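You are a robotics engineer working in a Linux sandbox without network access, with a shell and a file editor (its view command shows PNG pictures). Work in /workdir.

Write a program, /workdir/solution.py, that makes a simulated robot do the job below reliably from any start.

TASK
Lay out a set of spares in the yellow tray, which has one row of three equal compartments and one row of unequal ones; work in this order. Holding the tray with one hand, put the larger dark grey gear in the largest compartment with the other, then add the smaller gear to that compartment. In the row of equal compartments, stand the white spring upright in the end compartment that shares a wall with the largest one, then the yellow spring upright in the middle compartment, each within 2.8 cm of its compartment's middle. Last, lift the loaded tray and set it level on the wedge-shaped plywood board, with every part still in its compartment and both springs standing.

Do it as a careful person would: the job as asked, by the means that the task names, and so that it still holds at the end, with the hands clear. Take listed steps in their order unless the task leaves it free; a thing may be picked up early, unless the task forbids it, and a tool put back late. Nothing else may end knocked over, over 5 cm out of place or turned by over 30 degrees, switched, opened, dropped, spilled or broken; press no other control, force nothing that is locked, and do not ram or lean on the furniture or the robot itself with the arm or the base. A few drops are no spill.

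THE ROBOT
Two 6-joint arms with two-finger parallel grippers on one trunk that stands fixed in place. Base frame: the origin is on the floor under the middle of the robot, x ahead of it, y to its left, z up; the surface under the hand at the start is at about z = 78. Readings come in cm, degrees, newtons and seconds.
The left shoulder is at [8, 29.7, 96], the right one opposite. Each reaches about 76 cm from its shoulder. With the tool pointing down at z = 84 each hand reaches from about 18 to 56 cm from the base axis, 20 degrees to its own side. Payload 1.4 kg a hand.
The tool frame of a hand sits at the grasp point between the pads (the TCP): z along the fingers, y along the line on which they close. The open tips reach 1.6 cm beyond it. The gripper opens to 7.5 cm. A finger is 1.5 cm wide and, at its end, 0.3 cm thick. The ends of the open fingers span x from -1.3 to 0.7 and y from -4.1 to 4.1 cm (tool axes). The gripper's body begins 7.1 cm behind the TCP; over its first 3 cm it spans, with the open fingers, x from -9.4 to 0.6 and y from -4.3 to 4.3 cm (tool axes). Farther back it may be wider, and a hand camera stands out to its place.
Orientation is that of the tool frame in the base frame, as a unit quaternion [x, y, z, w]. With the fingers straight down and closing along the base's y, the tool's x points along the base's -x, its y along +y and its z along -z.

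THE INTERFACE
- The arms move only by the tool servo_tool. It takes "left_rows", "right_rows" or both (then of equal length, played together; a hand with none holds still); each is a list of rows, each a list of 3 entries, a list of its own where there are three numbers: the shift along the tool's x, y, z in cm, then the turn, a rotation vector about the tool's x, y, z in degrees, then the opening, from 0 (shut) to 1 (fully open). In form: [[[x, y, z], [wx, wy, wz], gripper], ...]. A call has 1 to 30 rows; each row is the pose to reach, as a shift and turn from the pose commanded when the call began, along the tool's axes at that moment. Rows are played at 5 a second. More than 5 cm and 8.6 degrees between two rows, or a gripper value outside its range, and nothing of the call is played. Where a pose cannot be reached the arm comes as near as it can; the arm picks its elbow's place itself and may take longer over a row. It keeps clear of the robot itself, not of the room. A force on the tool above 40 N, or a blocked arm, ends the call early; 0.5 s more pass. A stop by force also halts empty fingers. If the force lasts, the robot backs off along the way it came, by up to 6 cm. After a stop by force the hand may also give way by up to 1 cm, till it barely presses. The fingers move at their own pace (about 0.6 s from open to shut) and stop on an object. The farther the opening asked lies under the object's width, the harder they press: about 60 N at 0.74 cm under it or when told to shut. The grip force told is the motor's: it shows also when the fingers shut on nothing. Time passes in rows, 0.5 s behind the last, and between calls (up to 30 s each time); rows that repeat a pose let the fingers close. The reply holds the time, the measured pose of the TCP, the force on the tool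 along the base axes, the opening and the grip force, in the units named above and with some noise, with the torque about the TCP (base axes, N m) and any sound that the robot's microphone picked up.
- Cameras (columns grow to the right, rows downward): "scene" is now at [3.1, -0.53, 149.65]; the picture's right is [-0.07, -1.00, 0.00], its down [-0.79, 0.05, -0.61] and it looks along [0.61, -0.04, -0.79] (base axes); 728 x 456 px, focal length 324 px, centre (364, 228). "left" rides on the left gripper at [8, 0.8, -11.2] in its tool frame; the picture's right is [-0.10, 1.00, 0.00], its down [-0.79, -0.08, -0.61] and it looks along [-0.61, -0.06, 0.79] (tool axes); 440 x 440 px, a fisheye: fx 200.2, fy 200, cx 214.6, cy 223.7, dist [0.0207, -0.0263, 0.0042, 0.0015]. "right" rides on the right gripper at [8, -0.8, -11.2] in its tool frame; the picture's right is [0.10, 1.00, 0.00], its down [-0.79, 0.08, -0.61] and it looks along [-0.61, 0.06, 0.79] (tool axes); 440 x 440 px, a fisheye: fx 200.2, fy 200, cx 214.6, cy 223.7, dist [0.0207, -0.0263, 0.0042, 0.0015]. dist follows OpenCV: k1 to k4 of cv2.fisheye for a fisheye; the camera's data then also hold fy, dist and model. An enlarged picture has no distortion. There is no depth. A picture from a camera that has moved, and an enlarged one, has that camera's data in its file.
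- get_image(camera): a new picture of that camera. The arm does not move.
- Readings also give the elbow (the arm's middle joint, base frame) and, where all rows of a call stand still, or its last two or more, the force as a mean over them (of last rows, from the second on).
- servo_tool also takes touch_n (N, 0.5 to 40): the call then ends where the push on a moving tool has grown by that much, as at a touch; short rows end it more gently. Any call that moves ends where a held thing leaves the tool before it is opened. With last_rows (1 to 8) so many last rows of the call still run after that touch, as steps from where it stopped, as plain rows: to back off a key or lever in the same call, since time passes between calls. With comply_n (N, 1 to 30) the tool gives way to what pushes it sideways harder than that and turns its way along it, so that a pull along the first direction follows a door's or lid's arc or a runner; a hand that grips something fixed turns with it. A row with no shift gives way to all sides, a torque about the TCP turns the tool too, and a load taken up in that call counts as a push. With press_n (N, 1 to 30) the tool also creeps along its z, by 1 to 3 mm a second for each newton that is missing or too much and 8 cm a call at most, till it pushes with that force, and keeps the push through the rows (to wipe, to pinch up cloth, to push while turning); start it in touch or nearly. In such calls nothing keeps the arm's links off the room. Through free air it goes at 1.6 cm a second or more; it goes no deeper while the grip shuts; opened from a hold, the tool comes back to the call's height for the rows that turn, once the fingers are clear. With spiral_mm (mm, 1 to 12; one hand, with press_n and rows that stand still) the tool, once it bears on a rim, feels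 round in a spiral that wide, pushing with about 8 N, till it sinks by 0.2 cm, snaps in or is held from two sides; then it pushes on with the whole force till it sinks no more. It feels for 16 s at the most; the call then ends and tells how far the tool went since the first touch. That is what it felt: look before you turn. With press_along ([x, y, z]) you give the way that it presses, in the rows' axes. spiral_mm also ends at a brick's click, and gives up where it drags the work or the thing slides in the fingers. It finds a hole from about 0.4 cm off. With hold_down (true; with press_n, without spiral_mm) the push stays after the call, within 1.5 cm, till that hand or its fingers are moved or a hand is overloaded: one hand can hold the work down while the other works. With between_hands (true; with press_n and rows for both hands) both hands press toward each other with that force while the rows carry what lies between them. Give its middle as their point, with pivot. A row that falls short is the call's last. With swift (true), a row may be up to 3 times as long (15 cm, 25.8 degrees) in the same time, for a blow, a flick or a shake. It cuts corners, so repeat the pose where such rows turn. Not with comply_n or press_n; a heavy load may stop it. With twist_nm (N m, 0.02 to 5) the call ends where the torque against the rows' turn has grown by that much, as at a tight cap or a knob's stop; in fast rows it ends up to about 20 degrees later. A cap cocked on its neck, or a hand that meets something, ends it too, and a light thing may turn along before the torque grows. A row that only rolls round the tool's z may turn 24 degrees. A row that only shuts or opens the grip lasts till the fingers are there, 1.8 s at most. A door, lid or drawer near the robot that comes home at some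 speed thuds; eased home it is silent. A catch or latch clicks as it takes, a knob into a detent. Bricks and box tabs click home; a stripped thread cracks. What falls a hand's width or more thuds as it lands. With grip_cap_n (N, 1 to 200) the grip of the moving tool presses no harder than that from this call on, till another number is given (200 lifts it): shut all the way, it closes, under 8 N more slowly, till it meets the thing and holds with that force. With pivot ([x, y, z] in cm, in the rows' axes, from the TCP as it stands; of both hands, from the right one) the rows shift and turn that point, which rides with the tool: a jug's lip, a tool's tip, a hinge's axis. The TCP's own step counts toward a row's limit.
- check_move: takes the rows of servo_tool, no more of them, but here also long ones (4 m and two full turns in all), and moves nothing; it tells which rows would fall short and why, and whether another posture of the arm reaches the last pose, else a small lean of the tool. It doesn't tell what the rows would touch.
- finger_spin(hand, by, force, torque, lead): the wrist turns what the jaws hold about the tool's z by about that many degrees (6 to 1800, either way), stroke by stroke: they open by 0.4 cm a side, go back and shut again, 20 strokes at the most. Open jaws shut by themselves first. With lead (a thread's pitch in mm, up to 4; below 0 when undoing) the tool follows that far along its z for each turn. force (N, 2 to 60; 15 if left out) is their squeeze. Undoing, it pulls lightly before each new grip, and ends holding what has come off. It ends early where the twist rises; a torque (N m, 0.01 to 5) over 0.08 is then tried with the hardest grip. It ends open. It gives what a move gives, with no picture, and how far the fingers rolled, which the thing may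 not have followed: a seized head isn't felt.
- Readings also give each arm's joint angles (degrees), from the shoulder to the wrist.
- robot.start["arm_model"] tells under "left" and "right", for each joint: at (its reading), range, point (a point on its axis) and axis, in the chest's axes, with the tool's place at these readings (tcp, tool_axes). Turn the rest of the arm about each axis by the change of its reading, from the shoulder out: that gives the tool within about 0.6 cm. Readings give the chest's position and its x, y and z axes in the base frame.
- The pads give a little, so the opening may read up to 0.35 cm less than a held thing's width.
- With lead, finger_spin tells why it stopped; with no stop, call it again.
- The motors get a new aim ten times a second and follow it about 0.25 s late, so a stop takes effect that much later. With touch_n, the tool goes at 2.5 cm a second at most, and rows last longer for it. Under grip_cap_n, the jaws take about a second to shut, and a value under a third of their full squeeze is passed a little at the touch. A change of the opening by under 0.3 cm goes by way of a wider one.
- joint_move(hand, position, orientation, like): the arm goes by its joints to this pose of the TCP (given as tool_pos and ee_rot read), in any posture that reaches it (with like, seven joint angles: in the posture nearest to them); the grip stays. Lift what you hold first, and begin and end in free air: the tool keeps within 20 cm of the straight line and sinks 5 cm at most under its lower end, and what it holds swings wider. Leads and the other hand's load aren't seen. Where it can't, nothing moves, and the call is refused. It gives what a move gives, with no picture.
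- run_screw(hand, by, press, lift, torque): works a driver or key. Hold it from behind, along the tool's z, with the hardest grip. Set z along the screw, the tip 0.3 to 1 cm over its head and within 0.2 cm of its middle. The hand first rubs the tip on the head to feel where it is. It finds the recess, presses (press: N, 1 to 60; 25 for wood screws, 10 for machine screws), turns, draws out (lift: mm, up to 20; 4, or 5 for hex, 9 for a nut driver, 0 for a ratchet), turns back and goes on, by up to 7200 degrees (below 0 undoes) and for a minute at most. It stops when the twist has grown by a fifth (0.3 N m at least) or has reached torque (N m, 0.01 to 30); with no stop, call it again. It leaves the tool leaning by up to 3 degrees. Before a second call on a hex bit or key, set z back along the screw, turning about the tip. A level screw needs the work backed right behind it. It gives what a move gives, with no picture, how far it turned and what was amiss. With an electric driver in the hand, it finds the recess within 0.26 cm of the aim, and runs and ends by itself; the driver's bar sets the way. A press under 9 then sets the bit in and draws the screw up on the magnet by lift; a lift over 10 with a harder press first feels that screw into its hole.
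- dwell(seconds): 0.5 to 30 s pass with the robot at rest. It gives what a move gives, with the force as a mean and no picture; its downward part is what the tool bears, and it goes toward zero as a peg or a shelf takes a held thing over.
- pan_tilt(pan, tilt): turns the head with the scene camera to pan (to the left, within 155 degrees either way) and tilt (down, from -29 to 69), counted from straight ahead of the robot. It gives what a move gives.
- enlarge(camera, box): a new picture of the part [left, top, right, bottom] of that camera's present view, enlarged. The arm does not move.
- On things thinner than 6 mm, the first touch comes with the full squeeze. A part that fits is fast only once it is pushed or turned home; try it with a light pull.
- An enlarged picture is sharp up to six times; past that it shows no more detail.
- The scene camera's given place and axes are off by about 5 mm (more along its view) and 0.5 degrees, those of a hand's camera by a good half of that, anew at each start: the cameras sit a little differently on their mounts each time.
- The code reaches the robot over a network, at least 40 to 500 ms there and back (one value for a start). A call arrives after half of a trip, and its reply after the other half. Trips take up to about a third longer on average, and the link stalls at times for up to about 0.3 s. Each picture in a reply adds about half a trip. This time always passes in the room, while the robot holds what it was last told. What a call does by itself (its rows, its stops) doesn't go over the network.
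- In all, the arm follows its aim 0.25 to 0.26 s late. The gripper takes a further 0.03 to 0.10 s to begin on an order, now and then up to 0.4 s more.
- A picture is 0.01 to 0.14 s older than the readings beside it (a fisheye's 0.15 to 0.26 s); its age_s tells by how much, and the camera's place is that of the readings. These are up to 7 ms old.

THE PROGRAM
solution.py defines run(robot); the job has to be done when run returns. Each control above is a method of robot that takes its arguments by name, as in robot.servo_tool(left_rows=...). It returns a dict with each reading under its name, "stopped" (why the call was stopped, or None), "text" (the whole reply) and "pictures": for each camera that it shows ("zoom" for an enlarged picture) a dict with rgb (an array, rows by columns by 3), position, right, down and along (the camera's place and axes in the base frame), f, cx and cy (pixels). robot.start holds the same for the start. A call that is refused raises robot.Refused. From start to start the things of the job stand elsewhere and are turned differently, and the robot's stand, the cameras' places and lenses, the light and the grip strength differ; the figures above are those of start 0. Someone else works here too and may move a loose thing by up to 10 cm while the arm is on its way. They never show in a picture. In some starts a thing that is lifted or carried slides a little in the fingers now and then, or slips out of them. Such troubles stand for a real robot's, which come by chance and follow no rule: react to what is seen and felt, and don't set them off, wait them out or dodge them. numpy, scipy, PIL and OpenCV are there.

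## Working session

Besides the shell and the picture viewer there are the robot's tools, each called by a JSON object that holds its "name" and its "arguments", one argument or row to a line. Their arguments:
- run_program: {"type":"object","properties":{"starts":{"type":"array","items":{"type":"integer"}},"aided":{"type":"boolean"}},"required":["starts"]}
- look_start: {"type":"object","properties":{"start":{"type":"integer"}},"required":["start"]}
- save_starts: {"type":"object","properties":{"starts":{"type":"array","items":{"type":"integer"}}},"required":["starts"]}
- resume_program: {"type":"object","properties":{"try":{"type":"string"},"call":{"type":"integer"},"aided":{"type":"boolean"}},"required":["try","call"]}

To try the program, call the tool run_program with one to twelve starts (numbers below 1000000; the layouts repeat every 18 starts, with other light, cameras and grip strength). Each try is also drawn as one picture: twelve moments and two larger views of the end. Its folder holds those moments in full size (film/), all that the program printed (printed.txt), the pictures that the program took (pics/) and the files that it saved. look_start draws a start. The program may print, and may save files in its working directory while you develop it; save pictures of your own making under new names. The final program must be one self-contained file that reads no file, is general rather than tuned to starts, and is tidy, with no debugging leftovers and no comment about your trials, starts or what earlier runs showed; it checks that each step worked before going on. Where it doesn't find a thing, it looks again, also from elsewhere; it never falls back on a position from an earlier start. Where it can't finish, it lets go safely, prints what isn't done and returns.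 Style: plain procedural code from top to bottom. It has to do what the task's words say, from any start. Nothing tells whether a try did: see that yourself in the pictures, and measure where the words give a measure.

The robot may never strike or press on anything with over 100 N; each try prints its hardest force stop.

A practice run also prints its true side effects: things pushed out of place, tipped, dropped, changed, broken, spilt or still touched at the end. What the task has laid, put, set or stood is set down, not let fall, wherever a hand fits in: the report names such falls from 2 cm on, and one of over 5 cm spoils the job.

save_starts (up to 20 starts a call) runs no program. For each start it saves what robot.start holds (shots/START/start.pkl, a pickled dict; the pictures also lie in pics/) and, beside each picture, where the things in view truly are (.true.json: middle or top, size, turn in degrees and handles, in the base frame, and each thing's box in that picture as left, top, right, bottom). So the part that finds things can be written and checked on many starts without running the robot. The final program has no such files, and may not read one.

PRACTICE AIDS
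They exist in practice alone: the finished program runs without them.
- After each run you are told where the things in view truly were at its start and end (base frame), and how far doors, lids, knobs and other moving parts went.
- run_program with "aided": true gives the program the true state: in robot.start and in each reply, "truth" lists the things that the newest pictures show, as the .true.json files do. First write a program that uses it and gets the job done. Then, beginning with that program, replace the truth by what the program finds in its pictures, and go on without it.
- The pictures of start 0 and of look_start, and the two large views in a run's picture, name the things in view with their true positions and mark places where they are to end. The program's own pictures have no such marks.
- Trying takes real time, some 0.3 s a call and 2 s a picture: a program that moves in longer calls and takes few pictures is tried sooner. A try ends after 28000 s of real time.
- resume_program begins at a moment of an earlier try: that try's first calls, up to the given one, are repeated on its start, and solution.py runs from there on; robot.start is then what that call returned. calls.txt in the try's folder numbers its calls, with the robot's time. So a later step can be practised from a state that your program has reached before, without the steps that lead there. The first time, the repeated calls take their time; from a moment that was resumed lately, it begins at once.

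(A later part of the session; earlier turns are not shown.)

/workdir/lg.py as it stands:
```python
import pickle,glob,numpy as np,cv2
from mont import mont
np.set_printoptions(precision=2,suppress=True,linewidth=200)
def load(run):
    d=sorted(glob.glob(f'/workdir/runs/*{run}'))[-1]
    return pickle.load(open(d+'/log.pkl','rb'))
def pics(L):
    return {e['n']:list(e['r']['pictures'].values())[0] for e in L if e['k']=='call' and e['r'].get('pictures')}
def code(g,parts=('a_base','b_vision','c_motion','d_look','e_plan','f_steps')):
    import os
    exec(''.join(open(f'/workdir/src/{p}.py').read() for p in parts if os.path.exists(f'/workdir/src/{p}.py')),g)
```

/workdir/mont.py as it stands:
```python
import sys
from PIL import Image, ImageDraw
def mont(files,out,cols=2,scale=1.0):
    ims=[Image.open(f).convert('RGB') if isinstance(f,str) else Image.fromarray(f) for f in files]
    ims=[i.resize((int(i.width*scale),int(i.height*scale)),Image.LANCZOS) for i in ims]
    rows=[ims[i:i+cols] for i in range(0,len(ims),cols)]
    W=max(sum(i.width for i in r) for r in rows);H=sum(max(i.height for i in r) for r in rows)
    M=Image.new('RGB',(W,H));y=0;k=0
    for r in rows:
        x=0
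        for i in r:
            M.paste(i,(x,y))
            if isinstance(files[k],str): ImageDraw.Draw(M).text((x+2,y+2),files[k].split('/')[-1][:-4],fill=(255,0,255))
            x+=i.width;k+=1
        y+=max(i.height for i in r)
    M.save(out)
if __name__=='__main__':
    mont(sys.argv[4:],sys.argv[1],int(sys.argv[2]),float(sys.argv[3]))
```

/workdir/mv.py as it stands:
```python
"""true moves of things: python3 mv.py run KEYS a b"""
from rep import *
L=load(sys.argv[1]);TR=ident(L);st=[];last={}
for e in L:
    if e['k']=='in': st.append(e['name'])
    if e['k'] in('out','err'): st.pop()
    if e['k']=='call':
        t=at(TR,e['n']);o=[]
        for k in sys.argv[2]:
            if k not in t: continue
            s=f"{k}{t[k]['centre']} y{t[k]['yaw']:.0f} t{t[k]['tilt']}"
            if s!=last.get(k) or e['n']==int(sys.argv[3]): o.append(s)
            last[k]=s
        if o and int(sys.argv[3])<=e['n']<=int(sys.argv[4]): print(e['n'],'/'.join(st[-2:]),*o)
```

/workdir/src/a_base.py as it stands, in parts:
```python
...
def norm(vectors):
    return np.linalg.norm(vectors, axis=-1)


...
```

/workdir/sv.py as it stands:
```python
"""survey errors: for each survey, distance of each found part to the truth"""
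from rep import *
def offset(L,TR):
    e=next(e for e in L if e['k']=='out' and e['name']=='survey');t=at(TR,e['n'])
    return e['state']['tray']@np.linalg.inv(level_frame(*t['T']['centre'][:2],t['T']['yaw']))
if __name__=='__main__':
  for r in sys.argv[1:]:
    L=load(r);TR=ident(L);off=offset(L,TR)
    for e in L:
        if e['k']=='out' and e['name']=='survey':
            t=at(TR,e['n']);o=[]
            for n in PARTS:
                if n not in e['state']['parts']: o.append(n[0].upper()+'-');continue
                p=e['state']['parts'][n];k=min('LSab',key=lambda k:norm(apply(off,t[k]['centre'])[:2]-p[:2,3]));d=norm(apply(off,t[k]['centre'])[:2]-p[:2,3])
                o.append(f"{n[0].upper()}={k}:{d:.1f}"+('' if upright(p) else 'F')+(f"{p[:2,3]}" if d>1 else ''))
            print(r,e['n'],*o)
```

View /workdir/runs/017_start27/film.png

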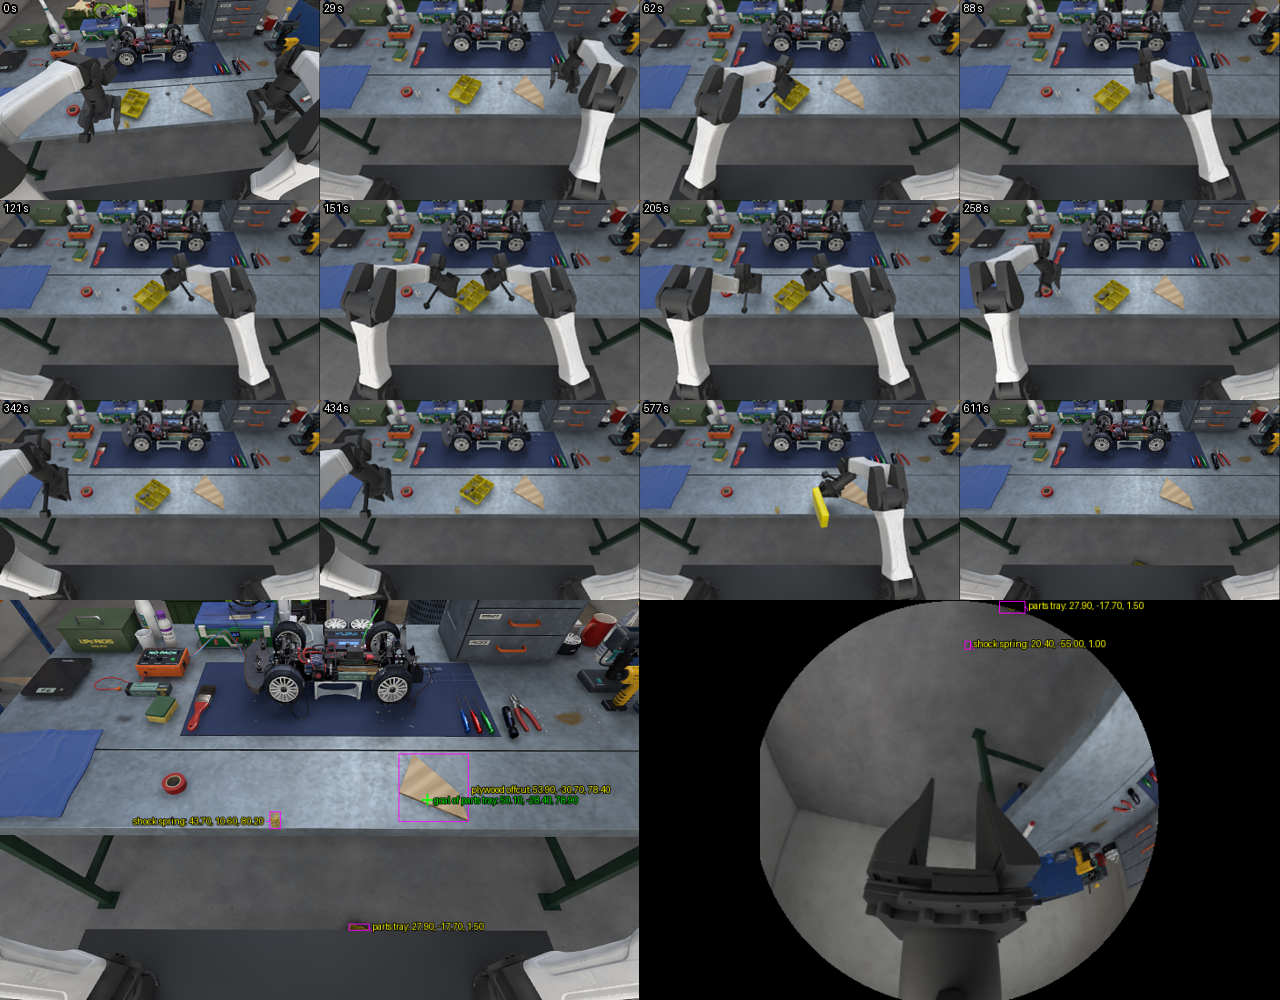

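```bash
cd /workdir && cat > t28.py <<'E'
from rep import *
for d in sorted(glob.glob('runs/0[01]*')) if len(sys.argv)<2 else sys.argv[1:]:
    if d<'runs/007' or not os.path.exists(d+'/log.pkl'): continue
    L=pickle.load(open(d+'/log.pkl','rb'));o=[];nl=0;hold=None
    for e in L:
        if not isinstance(e,dict) or 'k' not in e: break
        if e['k']=='in' and e['name'] in('pick_up','move_tray'): hold=e['a'][2][0].upper() if e['name']=='pick_up' else 'T'
        if e['k']=='out' and e['name']=='set_fingers' and e['a'][2]==0 and hold: o.append(hold);hold=None;t0=e['t'];h=e['a'][1];p0=e['state'][h]['read'][:3,3]
        if e['k']=='call' and 'left the tool' in (e['r'].get('stopped') or ''): o.append(f"!({e['t']-t0:.1f}s,{norm((e['r'][h+'_tool_pos']-p0)[:2]):.0f}cm)")
    print(d[6:8]+'/'+d[14:],''.join(o),end=' | ')
E
python3 t28.py
```

```text
07/16  | 08/16  | 09/0 TL!(5.2s,15cm)LLS | 09/16 LLSWYT | 09/3 TLLSSSSS | 10/1 TLL!(2.4s,0cm)LSWYT | 10/2 TLLSWYTT | 10/4  | 10/5 TLLLLSW!(2.2s,0cm)WSS | 10/6 TLS | 10/7 TL!(2.7s,0cm)LLSWYT | 11/10  | 11/11  | 11/12  | 11/13  | 11/8  | 11/9  | 12/10  | 12/11 TTLLLLLTL | 12/8 TLSWYT | 12/9 TLLSSWYT | 13/10 L!(2.6s,0cm)LLS!(4.0s,8cm)SWYT | 13/11 TLLSSSWYT | 13/12 TLLSWYT | 13/13 TLLLSWYT | 13/14 TLLSWYT | 13/15 TLLLSWYTT | 14/15 T | 14/16 LLSWYT | 14/17 TLL!(6.3s,10cm)LSWYT | 14/18 TLSWYT | 14/19 TLSLSWYT | 14/20 TLLSWYT | 16/15 TLLLSWYT | 16/17 TLSWYT | 16/19 TLLSWYT | 16/21 TLL!(2.6s,0cm)TLSWYT | 16/22 TLLSWYT | 16/23 TLLSWYT | 17/24 TLLSSWWYYT | 17/25 TLLSSWWW | 17/26 TLLSWWWYYYT | 17/27 TLLSWWW | 17/28 LLSSWWYYYT | 17/29 TLLSWWYYT | 
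```

```bash
cd /workdir && python3 sv.py 017_start26 017_start28 017_start25 017_start24 017_start29 017_start27 | cut -c10-; python3 - <<'E'
from lg import *
L=load('017_start26');last=None;st=[]
for e in L:
    if e['k']=='in': st.append(e['name'])
    if e['k'] in('out','err'): st.pop()
    if e['k'] in('call','start'):
        for t in e['r'].get('truth') or []:
            if 'wrench' in t['name'] and t.get('centre')!=last: last=t.get('centre');print(e.get('n'),st[:3],last,t['yaw'],e['r'].get('right_tool_pos'))
E
python3 mv.py 017_start28 BTab 140 295 | cut -c1-150
```

```text
26 8 L=L:0.1 S=S:0.1 W=a:0.1 Y=b:0.2
26 99 L=L:66.7[ 64.31 -53.36] S=S:0.1 W=a:0.1 Y=b:0.2
26 116 L- S=S:0.1 W=a:0.1 Y=b:0.2
26 185 L- S=S:0.1 W=a:0.1F Y=b:0.2
26 268 L- S=S:0.2 W=a:0.0 Y=b:0.1F
26 368 L=L:0.3 S=S:0.3 W=a:0.2 Y=b:0.5
28 8 L=L:0.1 S=S:0.5 W=a:0.2 Y=b:0.2
28 98 L=L:0.0 S=S:0.2 W=a:0.2 Y=b:0.2
28 154 L=L:0.1 S=S:0.3 W=a:1.1F[48.25 19.55] Y=b:0.2
28 185 L=L:0.1 S=S:0.4 W=a:0.2F Y=b:0.2
28 220 L=L:0.2 S=S:0.1 W=a:0.2 Y=b:0.2
28 241 L=L:0.2 S=S:0.1 W=a:0.2 Y=b:0.1F
28 339 L=L:0.3 S=S:0.3 W=a:0.2 Y=b:0.1
25 8 L=L:0.0 S=S:0.1 W=a:0.1 Y=b:0.0
25 139 L=L:0.0 S=S:0.2 W=a:0.1 Y=b:0.0
25 190 L=L:0.1 S=S:0.4 W=a:0.7F Y=b:0.0
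25 230 L=L:0.1 S=S:0.3 W=a:0.4F Y=b:0.0
25 242 L=L:0.0 S=S:0.3 W=a:0.3F Y=b:0.0
25 254 L=L:0.1 S=S:0.3 W=a:0.3F Y=b:0.0
24 9 L=L:0.2 S=S:0.1 W=a:0.1 Y=b:0.1
24 58 L=L:0.3 S=S:0.1 W=a:0.1 Y=b:0.1
24 135 L=L:0.1 S=S:0.0 W=a:0.1 Y=b:0.1
24 192 L=L:0.1 S=S:0.2 W=a:0.0F Y=b:0.1
24 232 L=L:0.1 S=S:0.1 W=a:0.1 Y=b:0.1F
24 290 L=L:0.2 S=S:0.4 W=a:0.3 Y=b:0.4
29 8 L=L:0.2 S=S:0.2 W=a:0.2 Y=b:0.2
29 36 L=L:0.2 S=S:0.2 W=a:0.2 Y=b:0.2
29 134 L=L:0.0 S=S:0.1 W=a:0.2 Y=b:0.2
29 155 L=L:0.0 S=S:0.2 W=a:0.3 Y=b:0.2
29 195 L=L:0.0 S=S:0.1 W=a:0.2 Y=b:0.2F
29 259 L=L:0.2 S=S:0.1 W=a:0.1 Y=b:0.1
27 8 L=L:0.1 S=S:0.2 W=a:0.3 Y=b:0.1
27 114 L=L:0.5 S=S:0.2 W=a:0.3 Y=b:0.1
27 181 L=L:0.5 S=S:0.1 W=a:0.7F Y=b:0.1
27 207 L=L:0.6 S=S:0.1 W=a:0.7F Y=b:0.1
27 238 L=L:0.5 S=S:0.0 W=a:0.8F Y=b:0.1
27 269 L=L:0.6 S=S:0.0 W=a:0.9F Y=b:0.1
27 300 L=L:0.6 S=S:0.1 W=a:0.9F Y=b:0.1
27 331 L=L:0.4 S=S:0.1 W=a:0.1F Y=b:0.1
17 ['sight_in', 'travel', 'swing'] [71.0, -56.0, 79.3] -6.0 [38.92, -35.82, 97.95]
108 ['put_in_gears', 'make_handy', 'transfer'] [72.8, -58.4, 79.3] 3.0 [63.75, -55.18, 79.3]
140 look_at_part/hand_look B[50.4, -12.9, 78.4] y-70 t0 T[48.9, 9.2, 79.5] y71 t0 a[44.3, 33.4, 80.2] y63 t0 b[38.2, 33.5, 80.2] y-30 t0
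142 pick_up/set_fingers a[44.2, 33.4, 80.3] y70 t1
143 pick_up/move a[44.0, 33.5, 84.3] y71 t1
144 set_down/hover a[46.3, 23.1, 84.5] y85 t15
145 hover/set_fingers a[49.0, 20.4, 79.0] y57 t90
160 come_down/move a[49.4, 21.1, 79.0] y59 t90
163 come_down/move T[48.7, 8.9, 79.5] y73 t0
167 come_down/move a[50.0, 22.2, 79.0] y69 t90
170 come_down/move T[48.5, 8.5, 79.5] y74 t0
174 come_down/move T[48.7, 8.9, 79.5] y73 t0 a[50.5, 23.7, 79.0] y81 t90
177 come_down/move T[48.4, 8.3, 79.5] y75 t0
180 clear_hands/park B[50.4, -13.1, 78.4] y-71 t0 T[49.5, 1.2, 79.5] y98 t0
194 pick_up/set_fingers a[50.5, 23.4, 79.0] y77 t90
195 pick_up/move a[50.5, 23.6, 82.9] y77 t90
196 hover/travel a[44.8, 11.9, 83.0] y93 t153
197 hover/travel B[51.1, -15.7, 78.4] y-73 t0 T[51.1, -1.6, 79.5] y103 t0 a[45.6, 6.4, 83.1] y120 t177
201 come_down/move B[51.5, -17.2, 78.4] y-73 t0 T[51.5, -3.1, 79.5] y103 t0 a[46.7, 2.6, 84.3] y124 t179
202 come_down/move a[47.0, 2.4, 81.3] y124 t179
203 come_down/move a[47.4, 2.3, 85.0] y124 t180
204 come_down/move a[46.8, 2.5, 84.2] y124 t180
205 come_down/move a[46.8, 2.5, 84.1] y124 t179
206 come_down/move a[46.8, 2.5, 87.6] y124 t180
207 come_down/move a[47.0, 2.5, 84.3] y124 t180
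209 come_down/move a[46.9, 2.5, 87.8] y124 t180
210 put_down_here/move B[51.6, -17.3, 78.4] y-73 t0 T[51.6, -3.1, 79.5] y103 t0 a[47.2, 2.3, 81.3] y124 t179
211 let_go/set_fingers T[51.4, -3.1, 79.5] y104 t0 a[47.1, 2.2, 80.6] y125 t180
229 pick_up/set_fingers b[38.2, 33.3, 80.3] y-30 t0
230 pick_up/move b[38.6, 33.6, 84.9] y-31 t1
231 set_down/hover b[53.0, 7.4, 84.8] y-77 t18
232 hover/set_fingers b[47.0, 9.2, 79.0] y-143 t90
250 pick_up/set_fingers b[47.0, 9.2, 79.1] y-138 t90
251 pick_up/move b[46.6, 9.6, 83.0] y-140 t89
252 hover/travel b[42.0, 9.3, 82.4] y103 t17
253 hover/travel b[41.2, 9.3, 82.6] y89 t1
257 come_down/move b[40.9, 9.8, 83.0] y89 t1
258 come_down/move b[41.3, 9.5, 80.3] y88 t0
259 come_down/move b[41.4, 9.3, 83.7] y88 t1
260 come_down/move b[41.1, 9.7, 83.1] y88 t0
261 come_down/move b[41.1, 9.6, 80.3] y88 t1
262 let_go/set_fingers b[41.1, 9.6, 80.2] y88 t0
286 pick_up/set_fingers b[41.2, 9.5, 80.3] y89 t0
287 pick_up/move b[41.2, 9.8, 84.7] y89 t1
288 hover/travel b[48.7, -4.1, 85.6] y129 t1
290 come_down/move b[48.4, -3.8, 84.3] y129 t1
291 come_down/move b[48.3, -3.8, 81.5] y129 t1
292 let_go/set_fingers b[48.3, -3.8, 80.6] y129 t0
```

```bash
cd /workdir && wc -l src/*.py && cat build.sh && cat src/a_base.py
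```

```text
  210 src/a_base.py
  537 src/b_vision.py
  173 src/c_motion.py
  223 src/d_look.py
  335 src/e_plan.py
  331 src/f_steps.py
  124 src/probe.py
   23 src/probe2.py
   63 src/z_debug.py
   19 src/z_fault.py
 2038 total
#!/bin/sh
cd /workdir; cat src/a_base.py src/b_vision.py src/c_motion.py src/d_look.py src/e_plan.py src/f_steps.py > solution.py
[ "$1" = final ] || cat src/z_debug.py >> solution.py
[ "$1" = fault ] && cat src/z_fault.py >> solution.py
python3 -c "import ast;ast.parse(open('solution.py').read())"
python3 lint.py
"""Lay out two gears and two springs in the yellow tray and set the tray on the plywood board.

The head camera maps the bench from above. Each hand camera is matched to the mottled pattern of that map,
which tells where the fingers truly are. Lengths are in cm, angles in degrees, poses are 4 x 4 matrices.
"""
from contextlib import suppress

import cv2
import numpy as np
from scipy import ndimage
from scipy.optimize import least_squares
from scipy.spatial.distance import cdist
from scipy.spatial.transform import Rotation

BENCH = 78.0
SIDE = {"left": 1, "right": -1}
FULL_OPEN = 7.5
JOINT_LAG = np.array([0.22, 0.55, 0.6, 0.5, 0.25, 0.33])
LEAST_ELBOW_BEND, EASY_ELBOW_BEND = 27.0, 36.0
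ROW_LIMITS = np.array([4.8, 8.3])
HOVER, TRAY_LIFT, TRAVEL_HEIGHT, PARK_HEIGHT = 3.7, 3.3, 9.0, 20.0
PART_GRIP, PINCH_OPENING, LEAST_WALL, LEAST_PART = 20, 2.0, 0.05, 0.5

# The tray's frame: x along its length toward the largest compartment, y toward the equal row, z up from its foot.
TRAY_HALF = np.array([8.0, 6.4])
TRAY_HEIGHT, TRAY_FLOOR, TRAY_CORNER, TRAY_TAPER = 3.1, 0.35, 0.8, 0.25
CROSS_WALLS = [((2.6, 0), (2.6, 6.3)), ((-2.6, 0), (-2.6, 6.3)), ((0.1, -6.3), (0.1, 0)), ((-4.6, -6.3), (-4.6, 0))]
LONG_WALLS = [((-7.9, y), (7.9, y)) for y in (-6.3, 0, 6.3)]
END_WALLS = [((x, -6.3), (x, 6.3)) for x in (-7.9, 7.9)]
WALLS = np.array(CROSS_WALLS + LONG_WALLS + END_WALLS, float)
CELLS = np.array([((x0, -6.2), (x1, -0.1)) for x0, x1 in ((0.2, 7.8), (-4.5, 0.0), (-7.8, -4.7))]
                 + [((x0, 0.1), (x1, 6.2)) for x0, x1 in ((2.7, 7.8), (-2.5, 2.5), (-7.8, -2.7))])
# Where a wall can be pinched: x, y, the way it runs and how far it leans to the right of that way.
DRAFT = 4.5
PINCH_PLACES = ([(x, 6.15, 180, DRAFT) for x in (-5.1, 0, 5.1)] + [(x, -6.15, 0, DRAFT) for x in (-2.25, 2.6, 5.2)]
                + [(side * 7.75, y, side * 90, DRAFT) for side in (-1, 1) for y in (-3.1, 3.1)]
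                + [(x, (y0 + y1) / 2, 90, 0) for (x, y0), (_, y1) in CROSS_WALLS] + [(5.1, 0, 0, 0)])
PINCH_HEIGHT = 1.3
LOADED_MIDDLE = np.array([1.8, -1.0, 0.0])
BOARD_THICKNESS = 0.8
CLUTTER_HEIGHT, SEARCH_DEPTH, FREE_DEPTH = 3.0, 34.0, 41.0
HEAD_TILT, AHEAD, ASIDE = 56, 10, 75
TIP_BOX = [140, 160, 290, 310]
ARM_GAP, TRAY_MOVE_COST, ROUNDS = 1.2, 0.4, 10

# rings: (radius, height over the middle) of the circles that bound a part; cell: its compartment.
SPRING = dict(radius=1.05, height=4.5, rings=((1.05, -2.25), (1.05, 2.25)))
PARTS = {
    "larger gear": dict(radius=1.33, height=1.5, rings=((1.33, -0.75), (1.33, -0.1), (0.65, 0.75)), cell=CELLS[0]),
    "smaller gear": dict(radius=0.94, height=1.5, rings=((0.94, -0.75), (0.94, -0.1), (0.65, 0.75)), cell=CELLS[0]),
    "white spring": dict(SPRING, cell=CELLS[3]),
    "yellow spring": dict(SPRING, cell=CELLS[4]),
}
GEARS = ("larger gear", "smaller gear")
SPRINGS = ("white spring", "yellow spring")

# A finger in the tool's axes: z, x of its slanted edge, x of its straight edge, thickness.
FINGER = np.array([(1.6, -0.6, 0.6, 0.3), (0.0, -1.6, 0.6, 0.6), (-2.0, -3.4, 0.6, 1.3),
                   (-4.2, -5.4, 0.6, 1.9), (-5.8, -9.4, 0.6, 2.3)])
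# Balls (x, y, z, radius) round a hand, in the tool's axes, and round the wrist, in those of the arm's last link.
HAND_BALLS = np.array([(-0.5, 0, -0.5, 2.2), (-2, 0, -4, 3), (-7, 3, -8, 2.7), (-7, -3, -8, 2.7), (-2.3, 2.3, -8, 2.7),
                       (-2.3, -2.3, -8, 2.7), (-4.4, 0, -12.5, 3.6), (8.6, 0, -12, 2), (3.5, 0, -12, 1.5)])
HAND_CAMERA, HAND_VIEW = np.array([8.0, 0.0, -11.2]), np.array([-0.61, 0.0, 0.79])
WRIST_BALLS = np.array([(0, 0, 0, 4.2), (-5.3, 0, 0, 4.2), (0, 0, -7.4, 5.8), (3.5, 0, -10, 4.6), (9, 0, -14, 4.2)])
FOREARM_BALLS = np.array([(0.25, 4.0), (0.5, 4.0), (0.75, 4.0), (1.0, 4.5)])  # share of the way to the elbow, radius


class Mishap(Exception):
    """A step went wrong; it may work after another look."""


class Unseen(Mishap):
    """Something was not found."""


# ---------------------------------------------------------------- geometry

def turn(vectors):
    shape = np.shape(vectors)
    return Rotation.from_rotvec(np.reshape(vectors, (-1, 3)), degrees=True).as_matrix().reshape(*shape, 3)


def turn_vector(matrix):
    return Rotation.from_matrix(matrix).as_rotvec(degrees=True)


def wrap(angle):
    return (angle + 180) % 360 - 180


def norm(vectors):
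    return np.linalg.norm(vectors, axis=-1)


def frame(position, rotation=np.eye(3)):
    pose = np.eye(4)
    pose[:3, :3], pose[:3, 3] = rotation, position
    return pose


def level_frame(x, y, yaw, z=BENCH):
    c, s = np.cos(np.radians(yaw)), np.sin(np.radians(yaw))
    return np.array([[c, -s, 0, x], [s, c, 0, y], [0, 0, 1, z], [0, 0, 0, 1]])


def yaw_of(pose):
    return np.degrees(np.arctan2(-pose[0, 1], pose[1, 1]))


def apply(pose, points):
    return np.asarray(points) @ pose[:3, :3].T + pose[:3, 3]


def apply_each(poses, points):
    return points @ np.swapaxes(poses[..., :3, :3], -1, -2) + poses[..., None, :3, 3]


def shifted(pose, by):
    return frame(by) @ pose


def raised(pose, by):
    return shifted(pose, [0, 0, by])


def nudge(change, pivot):
    """The rigid motion that turns by change[3:] about the pivot and then shifts by change[:3]."""
    rotation = turn(change[3:])
    return frame(pivot + change[:3] - rotation @ pivot, rotation)


def between(start, end, shares):
    poses = np.tile(np.eye(4), (len(shares), 1, 1))
    poses[:, :3, :3] = start[:3, :3] @ turn(np.outer(shares, turn_vector(start[:3, :3].T @ end[:3, :3])))
    poses[:, :3, 3] = start[:3, 3] + np.outer(shares, end[:3, 3] - start[:3, 3])
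    return poses


def apart(first, second):
    """The distance and the angle between two poses."""
    return norm(first[:3, 3] - second[:3, 3]), norm(turn_vector(first[:3, :3].T @ second[:3, :3]))


def close_to(first, second, distance, angle):
    return all(np.array(apart(first, second)) < (distance, angle))


def lattice(*axes):
    return np.stack(np.meshgrid(*axes, indexing="ij"), -1).reshape(-1, len(axes))


def span(reach, step):
    count = int(round(reach / step))
    return np.arange(-count, count + 1) * step


def part_points(name, count=24):
    a = np.linspace(0, 2 * np.pi, count, endpoint=False)
    return np.vstack([np.stack([r * np.cos(a), r * np.sin(a), np.full(count, z)], 1) for r, z in PARTS[name]["rings"]])


def finger_corners(width, side, sections=FINGER):
    return np.array([(x, side * (width / 2 + t), z) for z, x0, x1, thick in sections
                     for x in (x0, x1) for t in (0, thick)])


def tray_rim(step):
    """Points round the tray's foot, counterclockwise, with their outward normals."""
    corners = (TRAY_HALF - TRAY_CORNER) * [(1, -1), (1, 1), (-1, 1), (-1, -1), (1, -1)]
    rim = []
    for i, (first, last) in enumerate(zip(corners, corners[1:])):
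        rim += [(*point, i) for point in np.linspace(first, last, int(norm(last - first) / step) + 1)]
        rim += [(*last, i + bend) for bend in np.linspace(0, 1, int(1 / step) + 3)[1:-1]]
    x, y, angles = np.transpose(rim) * [[1], [1], [np.pi / 2]]
    normals = np.stack([np.cos(angles), np.sin(angles), 0 * x], 1)
    return np.stack([x, y, 0 * x], 1) + TRAY_CORNER * normals, normals


def tray_points():
    return np.vstack([tray_rim(1.5)[0], lattice(span(6, 2), span(4, 2), [0])])


def outside_tray(tray, points):
    """How far points lie outside the tray's footprint; below zero inside."""
    over = abs(apply(np.linalg.inv(tray), points)[..., :2]) - (TRAY_HALF - TRAY_CORNER)
    return norm(np.maximum(over, 0)) + np.minimum(over.max(-1), 0) - TRAY_CORNER


def wall_room(points):
    """How far points in the tray's frame are from its walls."""
    x, y, z = np.moveaxis(points, -1, 0)
    beside = np.full(x.shape, np.inf)
    for (x0, y0), (x1, y1) in WALLS:
        beside = np.minimum(beside, np.maximum(np.maximum(x0 - x, x - x1), np.maximum(y0 - y, y - y1)))
    return np.maximum(beside - 0.1, z - TRAY_HEIGHT)


def outside_board(corners, points):
    """How far points lie outside the board's outline; below zero inside."""
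    sides = np.roll(corners, -1, 0) - corners
    normals = sides[:, ::-1] * [1, -1] / norm(sides)[:, None]
    normals *= np.sign(((corners - corners.mean(0)) * normals).sum(1, keepdims=True))
    return (points[..., :2] @ normals.T - (corners * normals).sum(1)).max(-1)


def board_middle(corners):
    """The middle of the board where it is widest."""
    first, last = corners[list(np.unravel_index(cdist(corners, corners).argmax(), (len(corners),) * 2))]
    across = corners @ ((last - first)[::-1] * [1, -1])
    return (corners[across.argmin()] + corners[across.argmax()]) / 2
```

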